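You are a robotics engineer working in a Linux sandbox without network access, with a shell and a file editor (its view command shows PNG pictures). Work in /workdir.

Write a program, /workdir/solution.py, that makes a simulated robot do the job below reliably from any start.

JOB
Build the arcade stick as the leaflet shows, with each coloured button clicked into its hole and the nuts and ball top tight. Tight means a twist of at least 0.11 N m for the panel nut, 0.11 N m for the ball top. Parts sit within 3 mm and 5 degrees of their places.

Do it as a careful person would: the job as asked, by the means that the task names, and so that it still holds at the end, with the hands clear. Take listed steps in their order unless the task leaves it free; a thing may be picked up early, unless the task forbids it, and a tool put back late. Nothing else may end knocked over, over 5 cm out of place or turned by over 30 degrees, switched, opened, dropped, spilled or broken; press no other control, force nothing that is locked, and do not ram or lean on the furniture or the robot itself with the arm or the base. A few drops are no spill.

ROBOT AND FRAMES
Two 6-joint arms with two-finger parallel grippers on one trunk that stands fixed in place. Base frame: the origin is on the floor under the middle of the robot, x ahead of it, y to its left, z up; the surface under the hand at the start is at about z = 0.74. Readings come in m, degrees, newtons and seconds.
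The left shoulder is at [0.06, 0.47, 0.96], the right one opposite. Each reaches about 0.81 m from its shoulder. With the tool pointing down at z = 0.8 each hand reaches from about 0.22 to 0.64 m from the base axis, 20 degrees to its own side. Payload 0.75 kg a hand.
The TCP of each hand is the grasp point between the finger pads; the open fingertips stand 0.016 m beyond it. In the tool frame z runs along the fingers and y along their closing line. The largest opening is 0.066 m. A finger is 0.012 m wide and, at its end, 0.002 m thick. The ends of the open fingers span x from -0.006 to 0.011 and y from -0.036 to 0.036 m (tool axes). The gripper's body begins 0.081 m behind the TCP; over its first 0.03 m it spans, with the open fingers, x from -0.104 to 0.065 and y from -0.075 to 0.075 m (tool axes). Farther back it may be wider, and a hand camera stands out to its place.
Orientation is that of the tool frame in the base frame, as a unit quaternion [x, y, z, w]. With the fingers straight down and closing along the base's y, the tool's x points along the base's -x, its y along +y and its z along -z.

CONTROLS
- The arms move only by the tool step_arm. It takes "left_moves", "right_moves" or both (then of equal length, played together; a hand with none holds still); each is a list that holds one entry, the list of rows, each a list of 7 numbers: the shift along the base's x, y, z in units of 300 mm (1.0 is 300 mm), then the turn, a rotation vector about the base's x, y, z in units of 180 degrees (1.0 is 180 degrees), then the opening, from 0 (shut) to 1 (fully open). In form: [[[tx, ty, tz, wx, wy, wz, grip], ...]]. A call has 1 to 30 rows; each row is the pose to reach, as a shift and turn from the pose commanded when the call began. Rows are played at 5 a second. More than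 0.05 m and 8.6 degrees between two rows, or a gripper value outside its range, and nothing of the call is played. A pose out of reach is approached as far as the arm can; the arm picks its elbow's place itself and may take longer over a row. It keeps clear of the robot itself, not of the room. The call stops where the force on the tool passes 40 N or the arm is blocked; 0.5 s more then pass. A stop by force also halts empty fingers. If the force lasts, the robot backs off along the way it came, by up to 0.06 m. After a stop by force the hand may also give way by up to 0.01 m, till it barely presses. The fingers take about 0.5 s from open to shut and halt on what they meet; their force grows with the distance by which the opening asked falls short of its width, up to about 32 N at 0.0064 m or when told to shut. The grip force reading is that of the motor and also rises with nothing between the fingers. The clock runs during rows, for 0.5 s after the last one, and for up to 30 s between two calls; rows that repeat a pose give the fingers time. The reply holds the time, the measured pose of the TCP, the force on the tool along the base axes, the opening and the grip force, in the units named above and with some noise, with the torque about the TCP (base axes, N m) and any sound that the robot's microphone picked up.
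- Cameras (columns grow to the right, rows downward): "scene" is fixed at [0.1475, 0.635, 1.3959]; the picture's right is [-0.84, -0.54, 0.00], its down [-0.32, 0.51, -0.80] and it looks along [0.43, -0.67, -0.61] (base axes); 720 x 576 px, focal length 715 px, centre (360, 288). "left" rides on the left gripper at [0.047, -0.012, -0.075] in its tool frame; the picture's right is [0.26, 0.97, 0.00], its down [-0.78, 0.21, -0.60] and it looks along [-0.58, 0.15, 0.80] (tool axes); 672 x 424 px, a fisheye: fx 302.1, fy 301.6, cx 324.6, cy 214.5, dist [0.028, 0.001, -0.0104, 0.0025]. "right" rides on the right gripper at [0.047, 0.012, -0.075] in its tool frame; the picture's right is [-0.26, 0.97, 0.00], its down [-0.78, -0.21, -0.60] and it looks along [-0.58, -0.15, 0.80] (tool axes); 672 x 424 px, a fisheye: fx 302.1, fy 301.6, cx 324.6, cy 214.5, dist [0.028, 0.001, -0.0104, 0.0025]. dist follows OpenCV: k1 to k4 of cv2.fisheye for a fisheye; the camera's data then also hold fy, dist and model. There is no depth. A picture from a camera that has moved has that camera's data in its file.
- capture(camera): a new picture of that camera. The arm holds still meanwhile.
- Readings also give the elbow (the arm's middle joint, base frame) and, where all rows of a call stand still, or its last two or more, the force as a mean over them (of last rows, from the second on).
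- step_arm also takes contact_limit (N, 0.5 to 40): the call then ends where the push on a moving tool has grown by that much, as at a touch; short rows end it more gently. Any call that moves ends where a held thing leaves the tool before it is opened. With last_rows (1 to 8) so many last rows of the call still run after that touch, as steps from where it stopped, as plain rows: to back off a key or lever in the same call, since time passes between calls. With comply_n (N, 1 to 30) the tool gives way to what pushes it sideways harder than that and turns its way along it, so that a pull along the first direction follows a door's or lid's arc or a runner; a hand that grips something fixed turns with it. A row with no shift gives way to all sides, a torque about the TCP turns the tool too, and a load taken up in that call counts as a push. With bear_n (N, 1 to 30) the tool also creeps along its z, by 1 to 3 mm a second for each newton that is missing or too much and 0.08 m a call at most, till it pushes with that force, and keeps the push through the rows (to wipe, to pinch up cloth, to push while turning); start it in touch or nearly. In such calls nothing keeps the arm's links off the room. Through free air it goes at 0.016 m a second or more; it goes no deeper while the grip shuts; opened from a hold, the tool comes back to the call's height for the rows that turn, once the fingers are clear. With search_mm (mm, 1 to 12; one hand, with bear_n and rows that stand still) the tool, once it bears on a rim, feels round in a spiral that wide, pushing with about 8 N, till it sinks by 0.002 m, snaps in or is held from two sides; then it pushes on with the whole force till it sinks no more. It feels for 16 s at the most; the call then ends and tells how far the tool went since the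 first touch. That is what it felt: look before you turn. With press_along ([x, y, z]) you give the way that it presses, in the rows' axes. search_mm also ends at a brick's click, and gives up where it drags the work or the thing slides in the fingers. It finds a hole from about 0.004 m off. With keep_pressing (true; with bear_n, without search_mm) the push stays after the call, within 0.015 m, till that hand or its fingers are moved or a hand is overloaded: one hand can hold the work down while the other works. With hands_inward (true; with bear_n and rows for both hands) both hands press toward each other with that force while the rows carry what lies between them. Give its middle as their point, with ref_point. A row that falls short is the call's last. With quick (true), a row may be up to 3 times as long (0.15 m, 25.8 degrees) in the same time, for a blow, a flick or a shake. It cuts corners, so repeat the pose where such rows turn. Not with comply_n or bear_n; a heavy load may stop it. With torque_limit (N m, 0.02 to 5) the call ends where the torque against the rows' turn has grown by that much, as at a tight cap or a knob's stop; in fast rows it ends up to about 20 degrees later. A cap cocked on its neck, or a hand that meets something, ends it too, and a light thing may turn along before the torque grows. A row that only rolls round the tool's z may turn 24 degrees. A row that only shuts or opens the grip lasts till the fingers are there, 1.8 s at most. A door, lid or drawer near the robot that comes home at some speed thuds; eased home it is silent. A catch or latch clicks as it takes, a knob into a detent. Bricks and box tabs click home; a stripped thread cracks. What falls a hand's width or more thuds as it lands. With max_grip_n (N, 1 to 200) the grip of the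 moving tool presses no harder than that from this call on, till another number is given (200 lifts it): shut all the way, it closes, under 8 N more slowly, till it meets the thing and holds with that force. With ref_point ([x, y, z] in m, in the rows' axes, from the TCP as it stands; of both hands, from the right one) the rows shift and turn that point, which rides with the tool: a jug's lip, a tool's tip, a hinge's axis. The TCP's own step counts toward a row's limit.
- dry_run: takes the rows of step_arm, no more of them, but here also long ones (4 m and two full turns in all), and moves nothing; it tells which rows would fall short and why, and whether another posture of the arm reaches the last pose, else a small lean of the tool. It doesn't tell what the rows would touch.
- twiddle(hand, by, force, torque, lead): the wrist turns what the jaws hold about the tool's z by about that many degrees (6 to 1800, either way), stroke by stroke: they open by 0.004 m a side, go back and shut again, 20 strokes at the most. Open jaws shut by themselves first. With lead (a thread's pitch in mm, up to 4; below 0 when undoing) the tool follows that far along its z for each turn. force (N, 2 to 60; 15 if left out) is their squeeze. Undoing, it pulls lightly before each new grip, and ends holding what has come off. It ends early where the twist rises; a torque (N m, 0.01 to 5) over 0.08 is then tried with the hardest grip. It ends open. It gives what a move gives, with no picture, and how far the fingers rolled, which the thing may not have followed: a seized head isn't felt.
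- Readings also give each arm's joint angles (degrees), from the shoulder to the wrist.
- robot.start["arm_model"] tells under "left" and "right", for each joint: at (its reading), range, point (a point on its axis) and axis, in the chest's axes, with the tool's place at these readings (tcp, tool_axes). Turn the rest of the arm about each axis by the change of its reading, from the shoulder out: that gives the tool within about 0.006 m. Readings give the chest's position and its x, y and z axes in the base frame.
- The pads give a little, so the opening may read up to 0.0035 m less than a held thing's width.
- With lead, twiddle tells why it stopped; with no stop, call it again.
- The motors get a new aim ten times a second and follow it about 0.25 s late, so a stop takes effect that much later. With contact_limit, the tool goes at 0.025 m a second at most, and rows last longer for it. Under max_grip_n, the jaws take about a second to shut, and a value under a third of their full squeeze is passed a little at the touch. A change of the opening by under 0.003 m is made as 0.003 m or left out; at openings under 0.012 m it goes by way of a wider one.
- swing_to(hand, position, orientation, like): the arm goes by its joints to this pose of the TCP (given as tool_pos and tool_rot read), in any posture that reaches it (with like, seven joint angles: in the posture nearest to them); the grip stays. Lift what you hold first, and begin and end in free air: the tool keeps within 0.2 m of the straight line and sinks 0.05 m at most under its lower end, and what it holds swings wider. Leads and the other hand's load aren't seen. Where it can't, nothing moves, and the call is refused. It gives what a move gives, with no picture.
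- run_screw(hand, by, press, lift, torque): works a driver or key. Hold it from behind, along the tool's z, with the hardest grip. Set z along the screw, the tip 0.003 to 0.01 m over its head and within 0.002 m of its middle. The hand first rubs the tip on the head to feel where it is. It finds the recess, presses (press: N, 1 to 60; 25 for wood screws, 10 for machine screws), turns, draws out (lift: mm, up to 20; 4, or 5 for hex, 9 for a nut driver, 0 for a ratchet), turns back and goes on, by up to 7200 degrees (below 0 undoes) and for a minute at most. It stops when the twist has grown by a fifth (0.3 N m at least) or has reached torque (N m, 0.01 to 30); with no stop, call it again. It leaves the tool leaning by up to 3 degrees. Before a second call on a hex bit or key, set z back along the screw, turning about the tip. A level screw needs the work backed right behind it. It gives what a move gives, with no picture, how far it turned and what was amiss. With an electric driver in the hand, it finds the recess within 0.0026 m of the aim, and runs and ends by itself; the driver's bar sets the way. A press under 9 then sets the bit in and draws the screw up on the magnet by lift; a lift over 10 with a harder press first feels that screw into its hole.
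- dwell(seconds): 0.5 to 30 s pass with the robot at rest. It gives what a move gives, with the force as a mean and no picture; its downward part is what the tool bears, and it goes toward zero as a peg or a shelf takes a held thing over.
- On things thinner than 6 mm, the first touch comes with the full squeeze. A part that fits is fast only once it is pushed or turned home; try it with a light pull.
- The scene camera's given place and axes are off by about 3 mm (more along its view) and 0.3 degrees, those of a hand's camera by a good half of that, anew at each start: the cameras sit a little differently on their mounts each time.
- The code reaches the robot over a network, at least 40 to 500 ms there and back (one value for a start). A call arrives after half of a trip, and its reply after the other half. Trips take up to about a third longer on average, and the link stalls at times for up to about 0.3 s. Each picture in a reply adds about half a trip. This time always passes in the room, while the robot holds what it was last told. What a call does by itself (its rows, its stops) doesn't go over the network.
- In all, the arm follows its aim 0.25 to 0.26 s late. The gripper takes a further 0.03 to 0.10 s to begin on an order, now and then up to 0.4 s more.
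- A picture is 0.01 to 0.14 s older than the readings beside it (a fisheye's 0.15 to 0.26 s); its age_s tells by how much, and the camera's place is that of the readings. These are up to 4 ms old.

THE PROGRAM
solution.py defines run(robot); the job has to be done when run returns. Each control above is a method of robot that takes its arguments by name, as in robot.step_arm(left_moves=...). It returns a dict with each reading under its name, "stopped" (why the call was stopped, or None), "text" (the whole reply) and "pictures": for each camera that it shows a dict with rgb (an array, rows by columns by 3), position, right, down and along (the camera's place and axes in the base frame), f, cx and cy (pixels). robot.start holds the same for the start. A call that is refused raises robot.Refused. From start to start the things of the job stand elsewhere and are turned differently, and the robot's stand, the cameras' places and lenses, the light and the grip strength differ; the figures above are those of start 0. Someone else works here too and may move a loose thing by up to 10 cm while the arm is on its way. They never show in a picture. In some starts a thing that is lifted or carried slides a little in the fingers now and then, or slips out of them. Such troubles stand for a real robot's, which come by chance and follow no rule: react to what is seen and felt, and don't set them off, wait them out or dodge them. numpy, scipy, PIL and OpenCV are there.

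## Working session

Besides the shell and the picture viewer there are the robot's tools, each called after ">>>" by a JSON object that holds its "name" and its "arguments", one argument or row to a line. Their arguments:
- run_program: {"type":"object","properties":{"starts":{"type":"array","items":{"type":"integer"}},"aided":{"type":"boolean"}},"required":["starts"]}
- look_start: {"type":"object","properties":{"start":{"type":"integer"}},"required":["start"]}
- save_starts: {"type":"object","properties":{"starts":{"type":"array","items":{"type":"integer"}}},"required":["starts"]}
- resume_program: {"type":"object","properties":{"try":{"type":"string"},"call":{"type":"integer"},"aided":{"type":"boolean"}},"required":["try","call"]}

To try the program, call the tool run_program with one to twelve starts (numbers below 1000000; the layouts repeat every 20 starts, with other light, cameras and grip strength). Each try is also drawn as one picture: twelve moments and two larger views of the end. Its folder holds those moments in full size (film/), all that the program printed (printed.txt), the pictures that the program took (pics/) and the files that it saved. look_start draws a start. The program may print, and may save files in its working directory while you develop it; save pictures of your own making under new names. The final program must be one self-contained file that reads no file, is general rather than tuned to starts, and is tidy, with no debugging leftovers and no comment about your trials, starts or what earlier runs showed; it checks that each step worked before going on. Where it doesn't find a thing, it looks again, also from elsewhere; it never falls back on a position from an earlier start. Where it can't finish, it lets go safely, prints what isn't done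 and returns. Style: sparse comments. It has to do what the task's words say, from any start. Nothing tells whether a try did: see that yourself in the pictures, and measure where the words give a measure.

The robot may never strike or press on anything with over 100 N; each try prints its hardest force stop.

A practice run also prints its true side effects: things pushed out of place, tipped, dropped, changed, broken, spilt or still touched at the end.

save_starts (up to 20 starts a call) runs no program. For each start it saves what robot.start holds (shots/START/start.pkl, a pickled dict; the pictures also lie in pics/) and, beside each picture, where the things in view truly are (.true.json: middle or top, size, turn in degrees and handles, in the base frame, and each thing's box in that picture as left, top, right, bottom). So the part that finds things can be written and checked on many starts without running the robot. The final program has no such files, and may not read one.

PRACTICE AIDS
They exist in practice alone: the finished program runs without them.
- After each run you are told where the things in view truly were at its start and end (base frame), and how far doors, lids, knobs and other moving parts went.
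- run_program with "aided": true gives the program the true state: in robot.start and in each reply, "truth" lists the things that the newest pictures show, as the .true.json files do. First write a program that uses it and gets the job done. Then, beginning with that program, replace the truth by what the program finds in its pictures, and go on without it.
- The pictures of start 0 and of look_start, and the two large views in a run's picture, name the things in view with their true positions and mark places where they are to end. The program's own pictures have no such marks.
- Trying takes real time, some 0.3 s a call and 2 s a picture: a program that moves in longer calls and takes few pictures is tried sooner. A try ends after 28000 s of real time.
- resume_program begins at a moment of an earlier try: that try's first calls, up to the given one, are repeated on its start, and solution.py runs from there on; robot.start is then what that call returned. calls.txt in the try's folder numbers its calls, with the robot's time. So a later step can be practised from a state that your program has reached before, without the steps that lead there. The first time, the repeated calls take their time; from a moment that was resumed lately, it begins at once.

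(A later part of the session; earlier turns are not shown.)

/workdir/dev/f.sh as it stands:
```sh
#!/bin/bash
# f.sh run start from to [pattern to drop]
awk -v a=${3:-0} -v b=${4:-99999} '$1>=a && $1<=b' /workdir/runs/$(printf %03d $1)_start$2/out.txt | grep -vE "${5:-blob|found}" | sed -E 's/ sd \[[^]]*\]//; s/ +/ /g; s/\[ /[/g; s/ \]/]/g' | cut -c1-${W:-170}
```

```bash
cd /workdir/dev; cat src/c_kit.py src/d_plan.py
```

```text
TABLE, MAT, RIM = 0.740, 0.750, 0.800
STUDS = [(x, y) for y in (-104, 104) for x in (-64, 64)]
HOLES = [(u, v - 38 * near) for near in (0, 1) for u, v in ((-14, 20), (20, 32), (56, 32), (92, 26))]
COLOURS = ['blue', 'red', 'yellow', 'white', 'white', 'yellow', 'blue', 'red']
TRAY_HOLES = [(x, y) for y in (-182, -236, -290) for x in (-41, 11, 63) if (x, y) != (-41, -290)]
POCKET = (2, 70)
POSTS = [(-48, 8), (-48, -68)]


def case_shape():
    s = Shape()
    x, y, wall, top, floor = 77.9, 117.9, 3.8, 800, 758
    s.outline((-x, x), (-y, y), top, 13)
    quarter = [(x - wall, 92.1), (52.1, 92.1), (52.1, y - wall)]
    inner = [(a * p[0], b * p[1]) for a, b in ((1, 1), (-1, 1), (-1, -1), (1, -1)) for p in quarter[::a * b]]
    s.loop(inner, top)
    s.loop(inner, floor)
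    for a in (1, -1):
        s.solid((a * x, a * (x - wall)), (13 - y, y - 13), (750, top))
        s.solid((13 - x, x - 13), (a * y, a * (y - wall)), (750, top))
        s.solid((POCKET[0] + a * 22.6, POCKET[0] + a * 25.5), (POCKET[1] - 25.5, POCKET[1] + 25.5), (floor, 772))
        s.solid((POCKET[0] - 25.5, POCKET[0] + 25.5), (POCKET[1] + a * 22.6, POCKET[1] + a * 25.5), (floor, 772))
        s.line((-78.5, a * 30.2, 772), (-78.5, a * 30.2, 785.2), 0.7)
        s.line((-78.5, -30.2, 778.6 + a * 6.6), (-78.5, 30.2, 778.6 + a * 6.6), 0.7)
        for b in (1, -1):
            s.solid((a * 52.1, a * (x - wall)), (b * 92.1, b * (y - wall)), (750, top))
            s.line((a * 52.1, b * 92.1, floor), (a * 52.1, b * 92.1, top), 0.4)
            s.drum(13, (750, top), (a * (x - 13), b * (y - 13)), (0, 0), 0)
    s.solid((wall - x, x - wall), (wall - y, y - wall), (750, floor))
    for half, z in itertools.product((22.6, 25.5), (floor, 772)):
        s.outline((POCKET[0] - half, POCKET[0] + half), (POCKET[1] - half, POCKET[1] + half), z, 0, 0.8)
    for at in STUDS:
        s.drum(2.8, (top, 809.3), at, (0, 0), 0.5)
        s.circle((*at, 810), 2.1, 0.5)
    for at in POSTS:
        s.drum(3.9, (floor, 764), at, (0.6, 0.6), 0.6)
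    return s


def bench_shape():
    s = Shape()
    s.solid((-260, 500), (-700, 700), (700, 740))
    s.outline((-204.5, 94.5), (-329.6, 329.6), 749.7)
    s.solid((-204.5, 94.5), (-329.6, 329.6), (740, 749.7))
    s.outline((-62.1, 84.2), (-311.3, -159), 755, 0, 0.7)
    s.solid((-62.1, 84.2), (-311.3, -159), (750, 755))
    return s


def tray_shape():
    s = Shape()
    s.solid((-62.1, 84.2), (-311.3, -159), (750, 755))
    for at in TRAY_HOLES:
        s.circle((*at, 755), 10.5)
    return s


def room_shape():
    """The leaflet's easel and the nests, as far as the hands must mind them."""
    s = Shape()
    s.solid((-150, 200), (350, 600), (740, 800))
    for k in range(4):
        s.solid((108 + 22 * k, 400), (-275, 275), (740, 800 + 60 * k))
    for x, y in itertools.product((-171, -129), (65, 115)):
        s.solid((x - 4, x + 4), (y - 3, y + 3), (750, 764))
    s.drum(10, (750, 760), (-167, -165))
    for at in ((-163, -100), (-163, -235)):
        s.drum(3, (750, 762), at)
    return s


def body_shape():
    """The robot's platform and the arms' columns, from its chest, with the margin that the hands must keep."""
    s = Shape()
    s.solid((-400, 176), (-600, 600), (-205, -98))
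    for y in (-470, 470):
        s.drum(85, (-110, 290), (60, y), (0, 0), 0)
    return s


def panel_shape():
    s = Shape()
    s.outline((-118, 118), (-78, 78), 3, 13.5)
    s.outline((-118, 118), (-78, 78), 0, 13.5, 0.4)
    s.solid((-118, 118), (-65, 65), (0, 3))
    s.solid((-105, 105), (-78, 78), (0, 3))
    for at in HOLES:
        s.circle((*at, 3), 14.9)
    s.circle((-70, 2, 3), 10.8)
    for x, y in STUDS:
        s.circle((y, x, 3), 3.4)
        s.drum(13.5, (0, 3), (y, x), (0, 0), 0)
    return s


def board_shape():
    s = Shape()
    s.outline((-20, 20), (-45, 45), 1.6, 1)
    s.solid((-20, 20), (-45, 45), (0, 1.6))
    for k in (1, -1):
        s.circle((0, k * 38, 1.6), 2.05)
        s.box((k * 11.4, k * 18.6), (-16, 28), (1.6, 8.9))
    s.box((6, 18), (-42, -26), (1.6, 11.7))
    s.box((-5, 5), (3, 13), (1.6, 2.6), 0.5)
    return s


def joystick_shape():
    s = Shape()
    s.box((-35, 35), (-27, 27), (38.4, 40))
    s.box((-21.2, 21.2), (-21.2, 21.2), (3.4, 38.4))
    s.box((-21.8, 21.8), (-21.8, 21.8), (0, 3.4))
    s.drum(8.2, (40, 43), rims=(0.5, 1))
    s.drum(4.5, (43, 78.7), rims=(0, 0.6))
    s.drum(3, (80.2, 87.3), rims=(0.4, 0.4))
    s.circle((0, 0, 88), 2.4, 0.6)
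    return s


def button_shape():
    s = Shape()
    s.drum(9.9, (0.4, 5.7), rims=(0.7, 0), weight=0.7)
    s.circle((0, 0, 5.35), 9.9)
    s.drum(13, (5.7, 7.8), rims=(0.4, 0), weight=0)
    s.drum(14.55, (7.8, 24.2), rims=(0.6, 0))
    s.drum(16.5, (24.2, 26), rims=(0, 0), weight=0)
    s.circle((0, 0, 25), 16.65)
    s.drum(12.1, (26, 29.5), rims=(0.5, 0.4), weight=0.5)
    return s


def nut_shape():
    s = Shape()
    s.drum(9, (0, 2), rims=(0, 0), weight=0)
    s.drum(10.9, (2, 11.8), rims=(0.4, 0), weight=0.4)
    s.circle((0, 0, 12.3), 10.2)
    return s


def ring_shape(outer, inner, height):
    s = Shape()
    s.drum(outer, (0, height), rims=(height > 3, 1))
    s.circle((0, 0, height), inner, 0.6)
    return s


def ball_shape():
    s = Shape()
    s.balls.append((np.array([0, 0, 15.5]) * MM, 17.3 * MM))
    return s


SHAPES = {'joystick': joystick_shape(), 'board': board_shape(), 'panel': panel_shape(), 'nut': nut_shape(),
          'button': button_shape(), 'sleeve': ring_shape(6.2, 4.7, 35.5), 'washer': ring_shape(18.9, 7, 1.6), 'ball': ball_shape()}


PAD = np.array([3, 0, 12]) * MM
# Round parts: the width between the pads, and the height on the axis at which they grip.
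PINCH = {'joystick': (9, 62), 'nut': (22, 9.5), 'button': (33, 25), 'sleeve': (13, 28), 'washer': (38, 1), 'ball': (35, 15.5)}
# The same for fingers that come from the side or from below.
WAIST = {'joystick': (9, 66), 'nut': (22, 6.5), 'button': (29, 12.5), 'sleeve': (13, 18), 'ball': (35, 15.5)}


def hand_points(width, side):
    """Points on the gripper, and the room that each should keep."""
    z = np.array([16, 13, 10, 6, 2, -3, -9, -15, -22, -30, -42, -58, -78]) * MM
    x0, x1, y0, y1 = (np.interp(-z, -FINGER[:, 0], FINGER[:, k]) for k in (1, 2, 3, 4))
    fingers = np.vstack([np.c_[x, s * (y + width / 2), z] for x in (x0, (x0 + x1) / 2, x1) for y in (y0, y1) for s in (1, -1)])
    ring = np.array([level(a) for a in np.arange(8) * np.pi / 4])
    body = np.vstack([list(itertools.product((-22, 0, 22), range(-72, 73, 12), (-80,))),
                      list(itertools.product((-22, 22), (-75, 75), (-100,))),
                      list(itertools.product((-122, -100, -75, -48), (-25, 0, 25), (-88, -130))),
                      (53, 14 * side, -83) + 14 * np.vstack([ring, 0.7 * (ring + EZ), EZ]),
                      *[35 * ring - h * EZ for h in (110, 140, 170)]]) * MM
    return np.vstack([fingers, body]), np.r_[np.zeros(len(fingers)), np.full(len(body), 4 * MM)]


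def clearance(arm, poses, width, things):
    P, room = hand_points(width, arm.side)
    P, room = np.vstack([apply(T, P) for T in poses]), np.tile(room, len(poses))
    least = 1.0
    for thing in things:
        Q = apply(inv(thing.pose), P)
        near = ((Q > thing.shape.bounds[0] - 0.012) & (Q < thing.shape.bounds[1] + 0.012)).all(1)
        if near.any():
            least = min(least, (thing.shape.distance(Q[near]) - room[near]).min())
    return least


class Grip:
    """The tool's pose in a part's frame, the part's width between the pads, and the openings before and after."""

    def __init__(self, point, R, width, cost=0.0, opening=None):
        self.pose, self.width, self.cost = frame(np.array(point) * MM - R @ PAD, R), width * MM, cost
        self.open, self.loose = np.array([opening or width + 9, opening or width + 4.5]) * MM


def web_grip(a, b, way, lean, roll, depth):
    """Fingers that reach so deep into two holes of the panel. Their edges bear on the rims; slanted ones lever the panel out."""
    ahead, R = level(heading(b - a) + way), tool_turn(heading(b - a) + way, lean, roll)
    corners = np.array([(FINGER[row, side], 0, FINGER[row, 0]) - PAD for row, side in ((1, 1), (0, 1), (0, 2), (1, 2))]) @ R.T / MM
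    outline = np.linspace(corners[:-1], corners[1:], 200).reshape(-1, 3)
    height = 3 - depth - corners[:, 2].min()
    ends = outline[np.abs(outline[:, 2] + height - 1.5) < 1.5] @ ahead
    half = min(np.ptp(ends) / 2, 14)
    lever = half / 15 * np.tan(max(angle(corners[0] - corners[1], EZ), angle(corners[3] - corners[2], EZ)))
    cost = 0.2 * (norm(b - a) < 40) + 0.2 * (10 - depth) + 16 * max(lever - 0.25, 0) ** 2 if lever < 0.6 else np.inf
    point = np.r_[(a + b) / 2, height] - (ends.min() + half) * ahead
    return Grip(point, R, norm(b - a) - 2 * np.sqrt(15 ** 2 - half ** 2), cost, norm(b - a) - 5)


@functools.cache
def grips(kind, tumbled=False):
    """Groups of grips; those of a group differ only by a symmetry of the part."""
    leans = [*range(0, 61, 5), *range(70, 171 * tumbled, 10)]
    styles = [(lean * DEG, roll) for lean in leans for roll in (0, np.pi) if lean or not roll]
    if kind == 'board':
        spots = [((12, -34, 9.5), 12, 90, 0), ((12, -30.5, 10), 12, 90, 0.5), ((12, -34, 10), 16, 0, 0.3),
                 ((15, -8, 8), 7.2, 90, 0.2), ((15, 8, 8), 7.2, 90, 0.2)]
        return [[Grip(at, tool_turn((way + flip) * DEG, lean, roll), width, cost)]
                for at, width, way, cost in spots for flip in (0, 180) for lean, roll in styles]
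    if kind == 'panel':
        webs = [(np.array(HOLES[a]), np.array(HOLES[b])) for a, b in ((0, 5), (0, 4))]
        return [[web_grip(a, b, way, lean, roll, depth)]
                for a, b in webs for way in (np.pi / 2, -np.pi / 2) for lean, roll in styles if lean < 0.7 for depth in (10, 8, 6)]
    holds = [(*(WAIST.get(kind, PINCH[kind]) if lean > 65 * DEG else PINCH[kind]), lean, roll, 0) for lean, roll in styles]
    holds += [(38, 4.5, 0, 0, 1)] * (kind == 'washer')
    rounds = [[Grip((0, 0, height), tool_turn(way * DEG, lean, roll), width, cost) for way in range(0, 360, 10)]
              for width, height, lean, roll, cost in holds]
    return [group[k::18] for group in rounds for k in range(18)] if kind == 'joystick' else rounds


def strain(arm, T):
    """A cost for how awkward the pose is; infinite where it or the way down to it is out of reach."""
    stretch = norm(T[:3, 3] - arm.links[2] * T[:3, 2] - arm.shoulder)
    if T[2, 2] > -0.4 or stretch > 0.61:
        return np.inf
    room = min(arm.room(T), arm.room(shifted(T, 0.05 * EZ)))
    if room < 1 * DEG:
        return np.inf
    q = arm.inverse(T)
    limits = 0.6 * np.exp(-room / (8 * DEG)) + np.exp((stretch - 0.595) / 0.012) + 0.03 * q[5] ** 2 + 0.05 * q[3] ** 2
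    return angle(T[:3, 2], -EZ) ** 2 + limits + sum(0.5 * np.exp(-(norm(q - s) / 0.25) ** 2) for s in arm.shunned)


def easiest(arm, poses, width, things, limit=np.inf):
    """The cost and index of the easiest pose that keeps clear of the things."""
    costs = np.array([strain(arm, T) for T in poses])
    best = limit, None
    for k in np.argsort(costs):
        if costs[k] >= best[0]:
            break
        room = clearance(arm, [shifted(poses[k], h * EZ) for h in (0, 0.012, 0.03)], width, things)
        cost = costs[k] + 1.5 * np.exp(-room / MM) if room > 0.3 * MM else np.inf
        if cost < best[0]:
            best = cost, k
    return best


def plan(arms, part, goal, things, turning=False):
    """The arm and grip that take the part to the goal most easily, as (cost, arm, grip); None if there is none."""
    options = []
    for arm, group in itertools.product(arms, grips(part.kind, min(part.axis[2], goal[2, 2]) < 0.5)):
        ends = [[pose @ grip.pose for grip in group] for pose in (part.pose, goal)]
        bound = group[0].cost + min(strain(arm, T) for T in ends[0])
        if bound < np.inf:
            bound += ndimage.maximum_filter1d([strain(arm, T) for T in ends[1]], 1 + 4 * turning, mode='wrap').min()
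        if bound < np.inf:
            options.append((bound, arm, group, ends))
    best = None
    for bound, arm, group, (picks, places) in sorted(options, key=lambda o: o[0]):
        if best and bound > best[0]:
            break
        first, k = easiest(arm, picks, group[0].open, things)
        if k is not None:
            cost = max(bound, group[0].cost + first + easiest(arm, places, group[0].loose, things)[0])
            if cost < (best[0] if best else np.inf):
                best = cost, arm, group[k]
    return best


def sweep(arms, part, things):
    """The best stroke about an upright part's axis: the arm, and its grips in clockwise order."""
    width, height = PINCH[part.kind]
    best = 0, None, []
    for arm, lean, roll in itertools.product(arms, range(0, 56, 5), (0, np.pi)):
        runs = [[]]
        for a in range(90, -91, -5):
            grip = Grip((0, 0, height), tool_turn(heading(part.at - arm.shoulder) + a * DEG, lean * DEG, roll), width)
            T = frame(part.at) @ grip.pose
            easy = min(arm.room(T), arm.room(shifted(T, 0.03 * EZ))) > 3 * DEG and arm.joints(T)[2] > 30 * DEG
            if easy and clearance(arm, [T], grip.open, things) > MM:
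                runs[-1].append(grip)
            else:
                runs.append([])
        run = max(runs, key=len)
        merit = np.sqrt(len(run)) * (1 - 0.012 * lean - 0.04 * bool(roll))
        best = max(best, (merit, arm, run), key=lambda b: b[0])
    if len(best[2]) < 3:
        raise Trouble(f'no hand can turn the {part.kind}')
    return best[1:]


def viewpoint(arm, target, distance, lean, roll, twist, things):
    """The reachable pose, nearest to the angles wished for, that shows the target beyond the fingertips; or None."""
    sight = arm.mount[:3, 3] + distance * unit(np.array([-0.26, -0.07 * arm.side, 1]))
    angles = np.array(list(itertools.product(range(0, 66, 5), range(-180, 180, 15), range(-60, 61, 15))))
    wish = (wrap(angles - (lean, roll * arm.side, twist * arm.side), 360) / (12, 60, 40)) ** 2
    for lean, roll, twist in angles[np.argsort(wish.sum(1))] * DEG:
        R = tool_turn(heading(target - arm.shoulder) + twist, lean, roll)
        T = frame(target - R @ sight, R)
        if arm.room(T) > 4 * DEG and arm.room(shifted(T, 0.02 * EZ)) > DEG and clearance(arm, [T], OPEN, things) > 0.01:
            return T
    return None
```

```bash
cd /workdir/dev; for s in 160 163 166 167 173 176 177 178 179 161 164; do f=/workdir/runs/046_start$s/out.txt; echo "== $s: first SLOT $(grep -m1 SLOT $f | cut -d' ' -f1); BAD $(grep -c BAD $f); stage $(grep -c STAGE $f); gone $(grep -c gone $f); late found: $(awk '/SLOT/{s=1} s&&/found/{printf "%s:%s ", $1, $3}' $f); >> $(grep '>>' $f | grep -vE 'torque grew|snap' | cut -c1-110 | tr '\n' '|' | cut -c1-400)"; done; grep SLOT /workdir/runs/046_start164/out.txt | cut -d' ' -f1,3 | tr '\n' ' '
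```

```text
== 160: first SLOT 124; BAD 5; stage 5; gone 0; late found: 632:nut ; >> 
== 163: first SLOT 135; BAD 5; stage 3; gone 0; late found: ; >> 
== 166: first SLOT 124; BAD 6; stage 1; gone 0; late found: ; >> 
== 167: first SLOT 136; BAD 5; stage 1; gone 0; late found: 559:nut 1069:blue ; >> 
== 173: first SLOT 126; BAD 6; stage 6; gone 0; late found: 842:nut ; >> 
== 176: first SLOT 135; BAD 5; stage 4; gone 0; late found: 1082:blue ; >> 
== 177: first SLOT 162; BAD 8; stage 3; gone 0; late found: 234:joystick ; >> 
== 178: first SLOT 134; BAD 5; stage 3; gone 0; late found: 421:nut 688:nut ; >> 
== 179: first SLOT 125; BAD 9; stage 2; gone 0; late found: 509:nut 665:nut ; >> 
== 161: first SLOT 124; BAD 6; stage 4; gone 0; late found: 561:nut ; >> 
== 164: first SLOT 151; BAD 5; stage 6; gone 0; late found: 1268:blue ; >> 
151 joystick 246 board 294 panel 365 nut 503 nut 620 nut 787 nut 916 blue 972 red 1028 yellow 1074 white 1114 white 1154 yellow 1233 blue 1338 red 1388 sleeve 1436 washer 1563 ball 
```

```bash
cd /workdir/dev; W=140 ./f.sh 46 160 612 645 'settle|sink|stroke|truth'; echo; W=140 ./f.sh 46 167 1052 1075 'settle|sink|stroke|truth'; echo;  W=140 ./f.sh 46 179 495 515 'settle|sink|stroke|truth'; echo; W=140 ./f.sh 46 164 1233 1275 'settle|sink|stroke|truth'
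```

```text
612 look right [-165.96 -61.16 801.7] innov [1.39 -0.09 -0.98 0.05 -0.02 0.26] n 244 sh 0.69 
612 refit nut [2.12 -0.94 0.05 0.01 -0. -0.] n 36 sh 0.55 -> [-167.88 -60.93 747.75]
612 PLAN nut [-167.9 -60.9 753.6] t0 s0.70 left cost 1.24 lean 30
618 look left [-172.47 -56.23 788.92] innov [-0.36 -1.06 0.62 -0.09 0.24 0.11] n 156 sh 0.73 
618 refit nut [0.28 -3.66 0.34 0.01 -0.02 -0.] n 39 sh 0.41 -> [-167.6 -64.59 748.09]
624 look right [-192.19 -63.88 817.69] innov [0.39 1.41 0.84 0.01 0.18 0.06] n 455 sh 0.72 
628 look right [-177.26 -65.74 822.6] innov [0.71 0.93 0.73 0.41 0.04 -0.15] n 284 sh 0.77 
632 look right [-169.39 -86.59 817.74] innov [-0.02 0.48 0.49 -0.21 0.04 -0.24] n 407 sh 0.61 
632 blob [-168. -61. 754.] white nut:0.67/44/t0
632 found nut [-168.9 -60.8 756.7] t0 s0.67
632 PLAN nut [-168.9 -60.8 756.7] t0 s0.67 left cost 0.94 lean 25
638 look left [-173.29 -58.79 794.33] innov [-0.16 -0.35 0.29 -0.11 0.04 0.03] n 207 sh 0.71 
638 refit nut [-0.08 -1.48 -0.05 0.02 0.03 -0.] n 48 sh 0.61 -> [-168.96 -62.3 750.73]
643 at pick err [-0.93 1.89 -1.44 0.47 0.46 0.01] -0.0014444560952378005
644 shut width 20.8 of 22.0 28.7

1055 press [0.65 -0.74 -0.35] [-1.2 -1.1 4.1] 
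1056 press [0.76 -0.52 -0.55] [-3.2 -2.2 8.4] 
1057 press [0.85 -0.44 -0.84] [-5.3 -5.5 11.6] 
1058 >> step_arm None ['heard: snap']
1058 press [1.08 0.07 -1.71] [-6.2 -6.7 13.1] snap
1059 SLOT blue button [-6. -56.] clock 2884.4 real 2092 cpu 138 mem 396
1059 PLAN blue button [-73.1 -343.9 755.7] t10 s0.63 right cost 0.20 lean 5
1062 look right [-101.32 -331.23 828.54] innov [-0.71 -0.64 1.19 -0.03 -0.14 0.] n 84 sh 0.79 
1066 look right [-75.58 -343.3 836.43] innov [-0.13 -0.61 1.35 0.13 -0.42 0.08] n 177 sh 0.85 
1069 look right [-82.19 -378.94 828.45] innov [-0.61 0.58 -0.1 0.05 -0.06 0.03] n 428 sh 0.60 
1069 blob [-73. -344. 756.] blue but:0.65/75/t1
1069 found blue button [-73.1 -345.6 754.9] t0 s0.65
1069 PLAN blue button [-73.1 -345.6 754.9] t0 s0.65 right cost 0.14 lean 5
1072 look right [-69.53 -345.03 805.54] innov [-0.66 -0.49 0.34 0.07 0.03 0.11] n 135 sh 0.87 
1072 refit button [-0. 0.1 0.03 -0.01 -0.05 -0.] n 104 sh 0.70 -> [-73.12 -345.55 739.98]

497 look right [25.95 -232.35 914.9] innov [-0.02 2.52 -3.51 0.44 -0.4 0.11] n 293 sh 0.62 
500 look right [36.24 -369.21 913.14] innov [-0.09 -2.64 1.44 0.26 0.17 0.] n 84 sh 0.75 
500 odd 46 67.71181474515714
503 look right [76.95 -485.72 914.13] innov [0.12 -0.23 -0.01 -0.04 0.05 0.03] n 58 sh 0.86 
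506 look right [14.51 -481.18 895.35] innov [0.24 -0.5 0.2 0.03 -0.06 -0.1] n 41 sh 0.86 
509 scene [0.06 -0.39 -0.03 0.01 0. -0.16] 0.7278433910720423
509 blob [6. -374. 752.] white nut:0.57/22/t1
509 found nut [11. -374.8 744.4] t0 s0.57
509 PLAN nut [11. -374.8 744.4] t0 s0.57 right cost 1.45 lean 35
512 look right [8.97 -370.13 785.74] innov [-0.9 0.02 0.2 -0.05 0.17 -0.03] n 79 sh 0.73 
512 refit nut [0.14 -2.16 0.46 -0.02 -0.04 0.] n 47 sh 0.60 -> [11.13 -376.92 739.]

1233 SLOT blue button [-6. -56.] clock 3368.9 real 2311 cpu 155 mem 400
1233 STAGE blue button [70.2 -386.7 754.7] t180 s0.58 right lean 140 -> blue button [-120. -280. 767.8] t100 s0.58
1236 look right [67.52 -391.58 801.45] innov [0.23 -2.72 0.96 0.17 -0.01 0.05] n 105 sh 0.91 
1236 refit button [-0.22 -0.06 0.59 0.52 -1.03 0.] n 132 sh 0.64 -> [69.84 -386.88 770.2]
1243 at pick err [-0.58 -1.25 -1.78 0.05 0.35 -0.39] -0.001780184741163926
1244 shut width 27.5 of 29.0 26.9
1246 look right [68.5 -391.37 791.38] innov [0.15 -1.54 0.61 0.02 0.04 -0.05] n 122 sh 0.78 
1246 refit button [0.21 -0.51 0.87 1.6 -0.78 -0.22] n 105 sh 0.62 -> [72.55 -387.21 795.5]
1250 look right [-122.26 -266.93 796.96] innov [-0.75 0.32 0.09 0.08 -0.14 0.16] n 219 sh 0.69 
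1250 refit button [-0.08 0.2 0.37 -1.48 -0.52 0.06] n 105 sh 0.54 -> [-124.32 -261.59 791.59]
1261 look right [-149.55 -268.83 844.14] innov [-1.39 1.28 0.64 0. -0.05 0.09] n 161 sh 0.70 
1265 look right [-126.24 -281.56 848.2] innov [-1.29 -0.64 -0.77 0.19 -0.07 -0.02] n 176 sh 0.70 
1268 look right [-128.61 -311.82 840.91] innov [0.28 0.65 -0.89 0.08 -0.01 0.04] n 518 sh 0.58 
1268 blob [-120. -280. 768.] blue but:0.51/43/t83
1268 found blue button [-121.9 -276.6 765.] t83 s0.51
1268 STAGE blue button [-121.9 -276.6 765.] t83 s0.51 right lean 40 -> blue button [-170. -20. 764.3] t0 s0.51
1272 look right [-114.04 -297.49 811.62] innov [0.11 0.77 0.84 0.06 0.13 0.1] n 144 sh 0.85 
1272 refit button [0.44 0.74 -0.17 0.61 0.17 -0.25] n 82 sh 0.68 -> [-126.08 -261.75 763.21]
```

```bash
cd /workdir/dev; cat src/a_geom.py
```

```text
"""Builds the arcade stick. Poses are in the base frame; the kit's own measures are from the floor under the case's middle."""
import collections
import contextlib
import copy
import functools
import itertools

import cv2
import numpy as np
from scipy import ndimage
from scipy.linalg import block_diag
from scipy.spatial.transform import Rotation

MM = 1e-3
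DEG = np.pi / 180
EX, EY, EZ = np.eye(3)
PLANAR = np.array([1, 1, 0, 0, 0, 1])
norm = np.linalg.norm


class Trouble(Exception):
    """A step did not work out."""


def rot(v):
    return cv2.Rodrigues(np.asarray(v, float))[0]


def rotvec(R):
    return Rotation.from_matrix(R).as_rotvec()


def unit(v):
    return v / np.maximum(norm(v, axis=-1, keepdims=True), 1e-12)


def frame(p=(0, 0, 0), R=np.eye(3)):
    T = np.eye(4)
    T[:3, :3], T[:3, 3] = R, p
    return T


def inv(T):
    return frame(-T[:3, :3].T @ T[:3, 3], T[:3, :3].T)


def apply(T, P):
    return np.asarray(P) @ T[:3, :3].T + T[:3, 3]


def moved(T, d, pivot=None):
    """T shifted by d[:3] and turned by d[3:] about the pivot, its own origin if none is given."""
    pivot = T[:3, 3] if pivot is None else pivot
    R = rot(d[3:])
    return frame(pivot + d[:3] + R @ (T[:3, 3] - pivot), R @ T[:3, :3])


def shifted(T, v):
    return frame(T[:3, 3] + v, T[:3, :3])


def gap(A, B):
    return np.r_[A[:3, 3] - B[:3, 3], rotvec(A[:3, :3] @ B[:3, :3].T)]


def angle(a, b):
    return np.arccos(np.clip(unit(a) @ unit(b), -1, 1))


def wrap(a, period=2 * np.pi):
    return (a + period / 2) % period - period / 2


def heading(v):
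    return np.arctan2(v[1], v[0])


def level(a):
    return np.array([np.cos(a), np.sin(a), 0.0])


def spread(shift, turn):
    """Covariance of a pose from its deviations in mm and degrees."""
    return np.diag(np.r_[np.broadcast_to(shift, 3) * MM, np.broadcast_to(turn, 3) * DEG] ** 2 + 1e-12)


class View:
    """A picture with its lens and its camera's pose."""

    GAIN = 30000

    def __init__(self, picture, pose):
        self.rgb, self.pose = picture['rgb'], pose
        self.focal = np.array([picture['f'], picture.get('fy', picture['f'])])
        self.centre = np.array([picture['cx'], picture['cy']])
        self.dist = picture['dist'] if picture.get('model') == 'fisheye' else None
        smooth = cv2.GaussianBlur(self.rgb.astype(np.float32) / 255, (0, 0), 0.8) ** 0.8
        self.slopes = [cv2.Sobel(smooth, cv2.CV_32F, k, 1 - k, scale=self.GAIN / 8).astype(np.int16) for k in (1, 0)]
        self.free = np.zeros(self.rgb.shape[:2], bool)
        self.free[3:-3, 3:-3] = True
        if self.dist is not None:
            v, u = np.indices(self.free.shape)
            self.free &= np.hypot(u - self.centre[0], v - self.centre[1]) < 325
        self.maps = {}

    @property
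    def eye(self):
        return self.pose[:3, 3]

    def bend(self, t):
        (k1, k2, k3, k4), s = self.dist, t * t
        return 1 + s * (k1 + s * (k2 + s * (k3 + s * k4)))

    def project(self, P):
        q = (np.asarray(P) - self.eye) @ self.pose[:3, :3]
        if self.dist is None:
            return q[..., :2] / np.maximum(q[..., 2:], 1e-3) * self.focal + self.centre
        r = np.sqrt(q[..., 0] ** 2 + q[..., 1] ** 2 + 1e-18)
        t = np.arctan2(r, q[..., 2])
        return q[..., :2] * (t * self.bend(np.minimum(t, 1.4)) / r)[..., None] * self.focal + self.centre

    def ray(self, uv):
        m = (np.asarray(uv, float) - self.centre) / self.focal
        if self.dist is None:
            return unit(np.concatenate([m, np.ones_like(m[..., :1])], -1)) @ self.pose[:3, :3].T
        t = bent = norm(m, axis=-1, keepdims=True)
        for _ in range(5):
            t = bent / self.bend(t)
        return np.concatenate([unit(m) * np.sin(t), np.cos(t)], -1) @ self.pose[:3, :3].T

    def hit(self, uv, z):
        d = self.ray(uv)
        return self.eye + d * ((z - self.eye[2]) / d[..., 2:])

    def shows(self, uv):
        h, w = self.free.shape
        i = np.round(uv).astype(int)
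        return self.free[np.clip(i[..., 1], 0, h - 1), np.clip(i[..., 0], 0, w - 1)]

    @staticmethod
    def sample(image, uv):
        grid = uv.reshape(-1, uv.shape[-2], 2).astype(np.float32)
        return cv2.remap(image, grid, None, cv2.INTER_LINEAR).reshape(uv.shape[:-1] + image.shape[2:])

    def normals(self, P, T):
        uv = self.project(P)
        t = unit(self.project(P + T * 1e-4) - uv)
        return uv, np.stack([t[..., 1], -t[..., 0]], -1)

    def flow(self, P, pivot):
        """How the points move in the picture as their body shifts and turns about the pivot."""
        steps = [np.broadcast_to(e, P.shape) for e in np.eye(3)] + [np.cross(e, P - pivot) for e in np.eye(3)]
        return np.moveaxis(self.project(P + 1e-5 * np.array(steps)) - self.project(P), 0, -1) / 1e-5

    def edge_field(self):
        """For each pixel: how clear an edge it is on, and twice the angle of that edge's normal."""
        gx, gy = (g.astype(np.float32) / self.GAIN for g in self.slopes)
        xx, yy, xy = (np.einsum('ijk,ijk->ij', a, b) for a, b in ((gx, gx), (gy, gy), (gx, gy)))
        return np.clip((np.sqrt(xx + yy) - 0.008) / 0.045, 0, 1) * self.free, np.arctan2(2 * xy, xx - yy)

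    def edge_maps(self, blur):
        """For eight directions, how much edge there is around each pixel; at half the size for a wide blur."""
        if blur not in self.maps:
            size, way = self.edge_field()
            maps = [size * np.square(np.square(np.maximum(np.cos(way - np.float32(k * np.pi / 4)), 0))) for k in range(8)]
            if blur >= 2:
                maps = [cv2.resize(m, None, fx=0.5, fy=0.5, interpolation=cv2.INTER_AREA) for m in maps]
            maps = np.array([cv2.GaussianBlur(m, (0, 0), blur / 2 if blur >= 2 else blur) for m in maps])
            self.maps[blur] = (maps - 0.7 * maps.mean(0)).astype(np.float16)
        return self.maps[blur]

    def edge_score(self, uv, n, blur):
        """How well edges with these normals show at these pixels."""
        maps = self.edge_maps(blur)
        i = (uv + 0.5).astype(np.int32) >> int(blur >= 2)
        way = np.round(np.arctan2(n[..., 1], n[..., 0]) / (np.pi / 8)).astype(int) % 8
        return maps[way, np.clip(i[..., 1], 0, maps.shape[1] - 1), np.clip(i[..., 0], 0, maps.shape[2] - 1)].astype(np.float32)

    def peaks(self, uv, n, reach):
        """Along each normal, at every half pixel: the exact place of an edge there, and its strength."""
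        o = np.arange(-reach - 0.5, reach + 0.51, 0.5)
        line = uv[:, None] + o[:, None] * n[:, None]
        gx, gy = (self.sample(g, line) / self.GAIN for g in self.slopes)
        nx, ny = n[:, 0, None, None], n[:, 1, None, None]
        across, along = norm(gx * nx + gy * ny, axis=2), norm(gx * ny - gy * nx, axis=2)
        a, b, c = across[:, :-2], across[:, 1:-1], across[:, 2:]
        peak = (b >= a) & (b > c) & (b > 1.5 * along[:, 1:-1]) & (b > 0.01)
        return o[1:-1] + peak * 0.25 * (a - c) / np.minimum(a - 2 * b + c, -1e-9), peak * b

    def find_edges(self, uv, n, reach):
        """Distance to the likeliest edge along each normal, and its weight."""
        off, size = self.peaks(uv, n, reach)
        best = np.arange(len(uv)), (np.sqrt(np.minimum(size, 0.12)) * np.exp(-0.5 * (off / (0.6 * reach)) ** 2)).argmax(1)
        return off[best], np.minimum(size[best] / 0.04, 1)


class Shape:
    """Edges, round sides and solid blocks of a body. Sizes are given in mm."""

    step = 1.2

    def __init__(self):
        self.P, self.T, self.W = np.zeros((0, 3)), np.zeros((0, 3)), np.zeros(0)
        self.boxes, self.drums, self.sides, self.balls = [], [], [], []

    def add(self, P, T, weight):
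        self.P, self.T = np.vstack([self.P, P * MM]), np.vstack([self.T, np.broadcast_to(T, P.shape)])
        self.W = np.r_[self.W, np.full(len(P), weight)]

    def line(self, a, b, weight=1.0):
        a, b = np.array(a, float), np.array(b, float)
        n = max(2, int(norm(b - a) / self.step))
        self.add(a + (b - a) * ((np.arange(n) + 0.5) / n)[:, None], unit(b - a), weight)

    def loop(self, corners, z, weight=1.0):
        for a, b in zip(corners, corners[1:] + corners[:1]):
            self.line((*a, z), (*b, z), weight)

    def circle(self, centre, r, weight=1.0, start=0.0, span=2 * np.pi):
        n = max(int(1.6 * span), int(r * span / self.step))
        a = start + span * (np.arange(n) + 0.5) / n
        self.add(np.array(centre) + r * np.c_[np.cos(a), np.sin(a), 0 * a], np.c_[-np.sin(a), np.cos(a), 0 * a], weight)

    def outline(self, x, y, z, r=0.0, weight=1.0):
        for k in range(2):
            self.line((x[k], y[0] + r, z), (x[k], y[1] - r, z), weight)
            self.line((x[0] + r, y[k], z), (x[1] - r, y[k], z), weight)
        if r > 2:
            for k, c in enumerate([(x[1] - r, y[1] - r), (x[0] + r, y[1] - r), (x[0] + r, y[0] + r), (x[1] - r, y[0] + r)]):
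                self.circle((*c, z), r, weight, k * np.pi / 2, np.pi / 2)

    def solid(self, x, y, z):
        self.boxes.append(np.sort(np.array([x, y, z], float)).T * MM)

    def box(self, x, y, z, weight=1.0):
        self.solid(x, y, z)
        for h in z:
            self.outline(x, y, h, 0, weight)
        for c in itertools.product(x, y):
            self.line((*c, z[0]), (*c, z[1]), weight)

    def drum(self, r, z, at=(0, 0), rims=(1.0, 1.0), weight=1.0):
        self.drums.append(np.array([*at, r, *z]) * MM)
        if weight:
            self.sides.append((self.drums[-1], weight))
        for h, w in zip(z, rims):
            if w:
                self.circle((*at, h), r, w)

    def bounds(self):
        corners = self.boxes + [[(x - r, y - r, z0), (x + r, y + r, z1)] for x, y, r, z0, z1 in self.drums]
        corners = np.vstack(corners + [[centre - r, centre + r] for centre, r in self.balls])
        return corners.min(0), corners.max(0)

    def edges(self, eye):
        """Points, tangents and weights of the edges, with the outlines of round parts as the eye sees them."""
        P, T, W = [self.P], [self.T], [self.W]
        for (x, y, r, z0, z1), weight in self.sides:
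            d = eye[:2] - (x, y)
            if norm(d) > 1.2 * r:
                n = max(1, int((z1 - z0) / MM / self.step))
                for a in heading(d) + np.array([-1, 1]) * np.arccos(r / norm(d)):
                    P.append(r * level(a) + np.c_[np.full(n, x), np.full(n, y), z0 + (z1 - z0) * (np.arange(n) + 0.5) / n])
                    T.append(np.tile(EZ, (n, 1)))
                    W.append(np.full(n, weight))
        for centre, r in self.balls:
            d = eye - centre
            e1 = unit(np.cross(d, (0.3, 0.5, 0.1)))
            e2, a, k = np.cross(unit(d), e1), np.arange(90)[:, None] * np.pi / 45, r * r / (d @ d)
            P.append(centre + k * d + r * np.sqrt(1 - k) * (np.cos(a) * e1 + np.sin(a) * e2))
            T.append(np.cos(a) * e2 - np.sin(a) * e1)
            W.append(np.ones(90))
        return np.vstack(P), np.vstack(T), np.concatenate(W)

    def hides(self, P, eye, grow=-0.3 * MM):
        """Which points lie behind the solids."""
        d = (eye - P)[:, None] + 1e-12
        hidden = np.zeros(len(P), bool)
        if self.boxes:
            B = np.array(self.boxes)
            a, b = (B[:, 0] - grow - P[:, None]) / d, (B[:, 1] + grow - P[:, None]) / d
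            hidden |= (np.maximum(np.minimum(a, b).max(2), 0) < np.minimum(np.maximum(a, b).min(2), 1)).any(1)
        if self.drums:
            x, y, r, z0, z1 = np.array(self.drums).T
            px, py, dd = P[:, :1] - x, P[:, 1:2] - y, (d[..., :2] ** 2).sum(2)
            mid = -(px * d[..., 0] + py * d[..., 1]) / dd
            half = np.sqrt(np.maximum(mid ** 2 - (px ** 2 + py ** 2 - (r + grow) ** 2) / dd, 0))
            a, b = (z0 - grow - P[:, 2:]) / d[..., 2], (z1 + grow - P[:, 2:]) / d[..., 2]
            first = np.maximum(np.maximum(np.minimum(a, b), mid - half), 0)
            hidden |= (first < np.minimum(np.minimum(np.maximum(a, b), mid + half), 1)).any(1)
        for centre, r in self.balls:
            t = np.clip(((centre - P) * d[:, 0]).sum(1) / (d[:, 0] ** 2).sum(1), 0, 1)
            hidden |= norm(P + t[:, None] * d[:, 0] - centre, axis=1) < r + grow
        return hidden

    def skin(self):
        """Some points on the outside of a part, whose underside is flat."""
        P = np.vstack([self.edges(eye)[0] for eye in np.eye(3)])
        return np.maximum(P[::max(1, len(P) // 250)], (-1, -1, 0))

    def distance(self, P):
        """Distance of each point from the solids, below zero inside."""
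        best = np.full(len(P), 1.0)
        parts = []
        if self.boxes:
            B = np.array(self.boxes)
            parts.append(np.maximum(B[:, 0] - P[:, None], P[:, None] - B[:, 1]))
        if self.drums:
            x, y, r, z0, z1 = np.array(self.drums).T
            parts.append(np.stack([np.hypot(P[:, :1] - x, P[:, 1:2] - y) - r, np.maximum(z0 - P[:, 2:], P[:, 2:] - z1)], -1))
        for out in parts:
            best = np.minimum(best, (norm(np.maximum(out, 0), axis=2) + np.minimum(out.max(2), 0)).min(1))
        for centre, r in self.balls:
            best = np.minimum(best, norm(P - centre, axis=1) - r)
        return best


class Thing:
    def __init__(self, kind, shape, pose, colour=None):
        self.kind, self.shape, self.pose, self.colour = kind, shape, pose, colour
        self.fitted = self.checked = False

    @property
    def at(self):
        return self.pose[:3, 3]

    @property
    def axis(self):
        return self.pose[:3, 2]

    @property
    def name(self):
        return f'{self.colour} button' if self.kind == 'button' else self.kind

    @property
    def tilt(self):
        return angle(self.axis, EZ)

    @property
    def middle(self):
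        return apply(self.pose, sum(self.shape.bounds) / 2)

    @property
    def size(self):
        return (self.shape.bounds[1] - self.shape.bounds[0]).max()

    def distance(self, P):
        return self.shape.distance(apply(inv(self.pose), P))

    def hides(self, P, eye, grow):
        back = inv(self.pose)
        return self.shape.hides(apply(back, P), apply(back, eye), grow)

    def put(self, pose):
        other = copy.copy(self)
        other.pose = pose
        return other


def seen_edges(view, things, others=()):
    """The edges of the things that neither they, the others nor the fingers hide."""
    parts = []
    for thing in things:
        P, T, W = thing.shape.edges(apply(inv(thing.pose), view.eye))
        parts.append((apply(thing.pose, P), T @ thing.pose[:3, :3].T, W))
    P, T, W = (np.concatenate(x) for x in zip(*parts))
    uv = view.project(P)
    length = np.cumsum(np.minimum(norm(view.project(P + T * Shape.step * MM) - uv, axis=1) / 4, 1))
    keep = np.nonzero(view.shows(uv) & (np.diff(np.floor(length), prepend=0) > 0))[0]
    for group, grow in ((things, -0.3 * MM), (others, 0.7 * MM)):
        for thing in group:
            keep = keep[~thing.hides(P[keep], view.eye, grow)]
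    return P[keep], T[keep], W[keep]


class Fit:
    """The motion d about a pivot that lays model edges on those of the pictures; each picture may slip by `slack` pixels."""

    def __init__(self, views, sets, pivot, cov, d, reaches, slack=1e-3):
        self.pivot, slips = pivot, np.eye(len(views))
        prior, x = block_diag(np.linalg.inv(cov), np.eye(2 * len(views)) / slack ** 2), np.r_[d, np.zeros(2 * len(views))]
        for reach in reaches:
            motion, rows = moved(np.eye(4), x[:6], pivot), []
            for view, (P, T, W), own in zip(views, sets, slips):
                P = apply(motion, P)
                uv, n = view.normals(P, T @ motion[:3, :3].T)
                off, w = view.find_edges(uv + own @ x[6:].reshape(-1, 2), n, reach)
                rows.append((np.c_[np.einsum('ij,ijk->ik', n, view.flow(P, pivot + x[:3])), np.kron(own, n)], off, w * W, W))
            J, off, w, W = (np.concatenate(column) for column in zip(*rows))
            step = 0 * x
            for scale in (0.5, 0.35, 0.3):
                soft = w / (1 + ((off - J @ step) / (scale * reach)) ** 2) ** 2
                info = (J.T * soft) @ J
                step = np.linalg.solve(info + prior, (J.T * soft) @ off - prior @ x)
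            x = x + step
        self.d, self.info, self.cov, self.count = x[:6], info[:6, :6], np.linalg.inv(info + prior)[:6, :6], W.sum()
        self.matched = (w * np.exp(-((off - J @ step) / 0.9) ** 2)).sum()
        self.share = self.matched / self.count
        self.merit = self.matched - 0.5 * x @ prior @ x
        self.unbiased = self.d + np.linalg.solve(self.info + np.linalg.inv(spread(30, 10)), prior[:6] @ x)


def guesses(views, sets, pivot, cov, count):
    """The likeliest motions on a grid over the directions in which the picture is most in doubt."""
    sizes, axes = np.linalg.eigh(cov)
    root = axes * np.sqrt(np.maximum(sizes, 0))
    thin = max(1, sum(len(s[0]) for s in sets) // 350)
    data = [(view, *view.normals(P[::thin], T[::thin]), view.flow(P[::thin], pivot), W[::thin])
            for view, (P, T, W) in zip(views, sets)]
    A = np.vstack([np.einsum('ij,ijk->ik', n, flow) for _, _, n, flow, _ in data]) @ root
    _, pixels, ways = np.linalg.svd(A / np.sqrt(len(A)), full_matrices=False)
    for step in (1.5, 2.5, 4.0, 6.0):
        halves = (2.7 * pixels[:4] / step + 0.5).astype(int)
        if np.prod(2 * halves + 1) < 9000:
            break
    grid = np.stack(np.meshgrid(*[np.arange(-h, h + 1) for h in halves], indexing='ij'), -1) * step / pixels[:4]
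    D = grid @ ways[:4] @ root.T
    score = sum(view.edge_score(uv + (D @ flow.reshape(-1, 6).T).reshape(D.shape[:-1] + (-1, 2)), n, max(1.5, 0.8 * step)) @ W
                for view, uv, n, flow, W in data)
    score = score * np.exp(-0.015 * (grid ** 2).sum(-1))
    peak = score == ndimage.maximum_filter(score, 3)
    return D[peak][np.argsort(-score[peak])[:count]], step


def rivals(views, sets, pivot, cov, d, count=160, reach=16):
    """The best of many quick fits that start from around d."""
    motion, prior, rows = moved(np.eye(4), d, pivot), np.linalg.inv(cov), []
    thin = max(1, sum(len(s[0]) for s in sets) // 300)
    for view, (P, T, W) in zip(views, sets):
        P = apply(motion, P[::thin])
        uv, n = view.normals(P, T[::thin] @ motion[:3, :3].T)
        rows.append((np.einsum('ij,ijk->ik', n, view.flow(P, pivot + d[:3])), *view.peaks(uv, n, reach), thin * W[::thin]))
    J, off, size, W = (np.concatenate(x) for x in zip(*rows))
    size, outer, points = np.minimum(size / 0.04, 1), (J[:, :, None] * J[:, None]).reshape(-1, 36), np.arange(len(J))
    root = np.linalg.cholesky(np.linalg.inv(J.T @ J / len(J) / 5 ** 2 + prior))
    D = np.random.default_rng(0).normal(size=(count, 6)) @ root.T
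    for blur in (2.5, 1.7, 1.1, 0.7):
        mass, pull = (ndimage.gaussian_filter1d(x, 2 * blur, mode='constant') * 5 * blur for x in (size, size * off))
        pull = pull / (mass + 1e-9)
        for _ in range(3):
            at = points, np.clip(np.round(2 * (D @ J.T + reach)).astype(int), 0, 4 * reach)
            w = W * np.minimum(mass[at], 1)
            D = np.linalg.solve((w @ outer).reshape(-1, 6, 6) + prior, ((w * pull[at]) @ J - prior @ d)[..., None])[..., 0]
    merit = w.sum(1) - 0.5 * (((d + D) @ prior) * (d + D)).sum(1)
    best = []
    for k in np.argsort(-merit)[:30]:
        if all(np.abs(J @ (D[k] - other)).max() > 2 for other in best):
            best.append(D[k])
    return d + np.array(best[:3])


def align(views, things, cov, others=(), pivot=None, tries=3):
    """Fits things, as one rigid body, to the pictures; None where too little of them is in view."""
    pivot = things[0].at if pivot is None else pivot

    def edges(d):
        there = [t.put(moved(t.pose, d, pivot)) for t in things]
        back = inv(moved(np.eye(4), d, pivot))
        found = [(v, seen_edges(v, there, others)) for v in views]
        found = [(v, (apply(back, P), T @ back[:3, :3].T, W)) for v, (P, T, W) in found if len(P) > 5]
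        return tuple(zip(*found)) if sum(len(s[0]) for _, s in found) > 15 else None

    def best_of(starts, reaches):
        return max((Fit(*data, pivot, cov, d, reaches) for d in starts), key=lambda f: f.merit)

    data = edges(np.zeros(6))
    if data is None:
        return None
    starts, step = guesses(*data, pivot, cov, tries)
    best = best_of(starts, (2 * step + 1, step + 2, 3, 2))
    for _ in range(3):
        data = edges(best.d)
        if data is None:
            return None
        last = Fit(*data, pivot, cov, best.d, (3, 2, 2))
        best = best_of(rivals(*data, pivot, cov, last.d), (3, 2, 2))
        if best.merit < 1.02 * last.merit:
            return max(best, last, key=lambda f: f.merit)
    return best


def scan(views, things, offsets, blur, count):
    """How well the things' edges show when they are shifted by each offset, and how much edge is in view."""
    score, weight = np.zeros(len(offsets)), 0.0
    for view in views:
        P, T, W = seen_edges(view, things)
        thin = max(1, len(P) // count)
        if len(P) > 3:
            P, T, W = P[::thin], T[::thin], W[::thin] * thin
            score += view.edge_score(view.project(P + offsets[:, None]), view.normals(P, T)[1], blur) @ W
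            weight += W.sum()
    return score, weight
```

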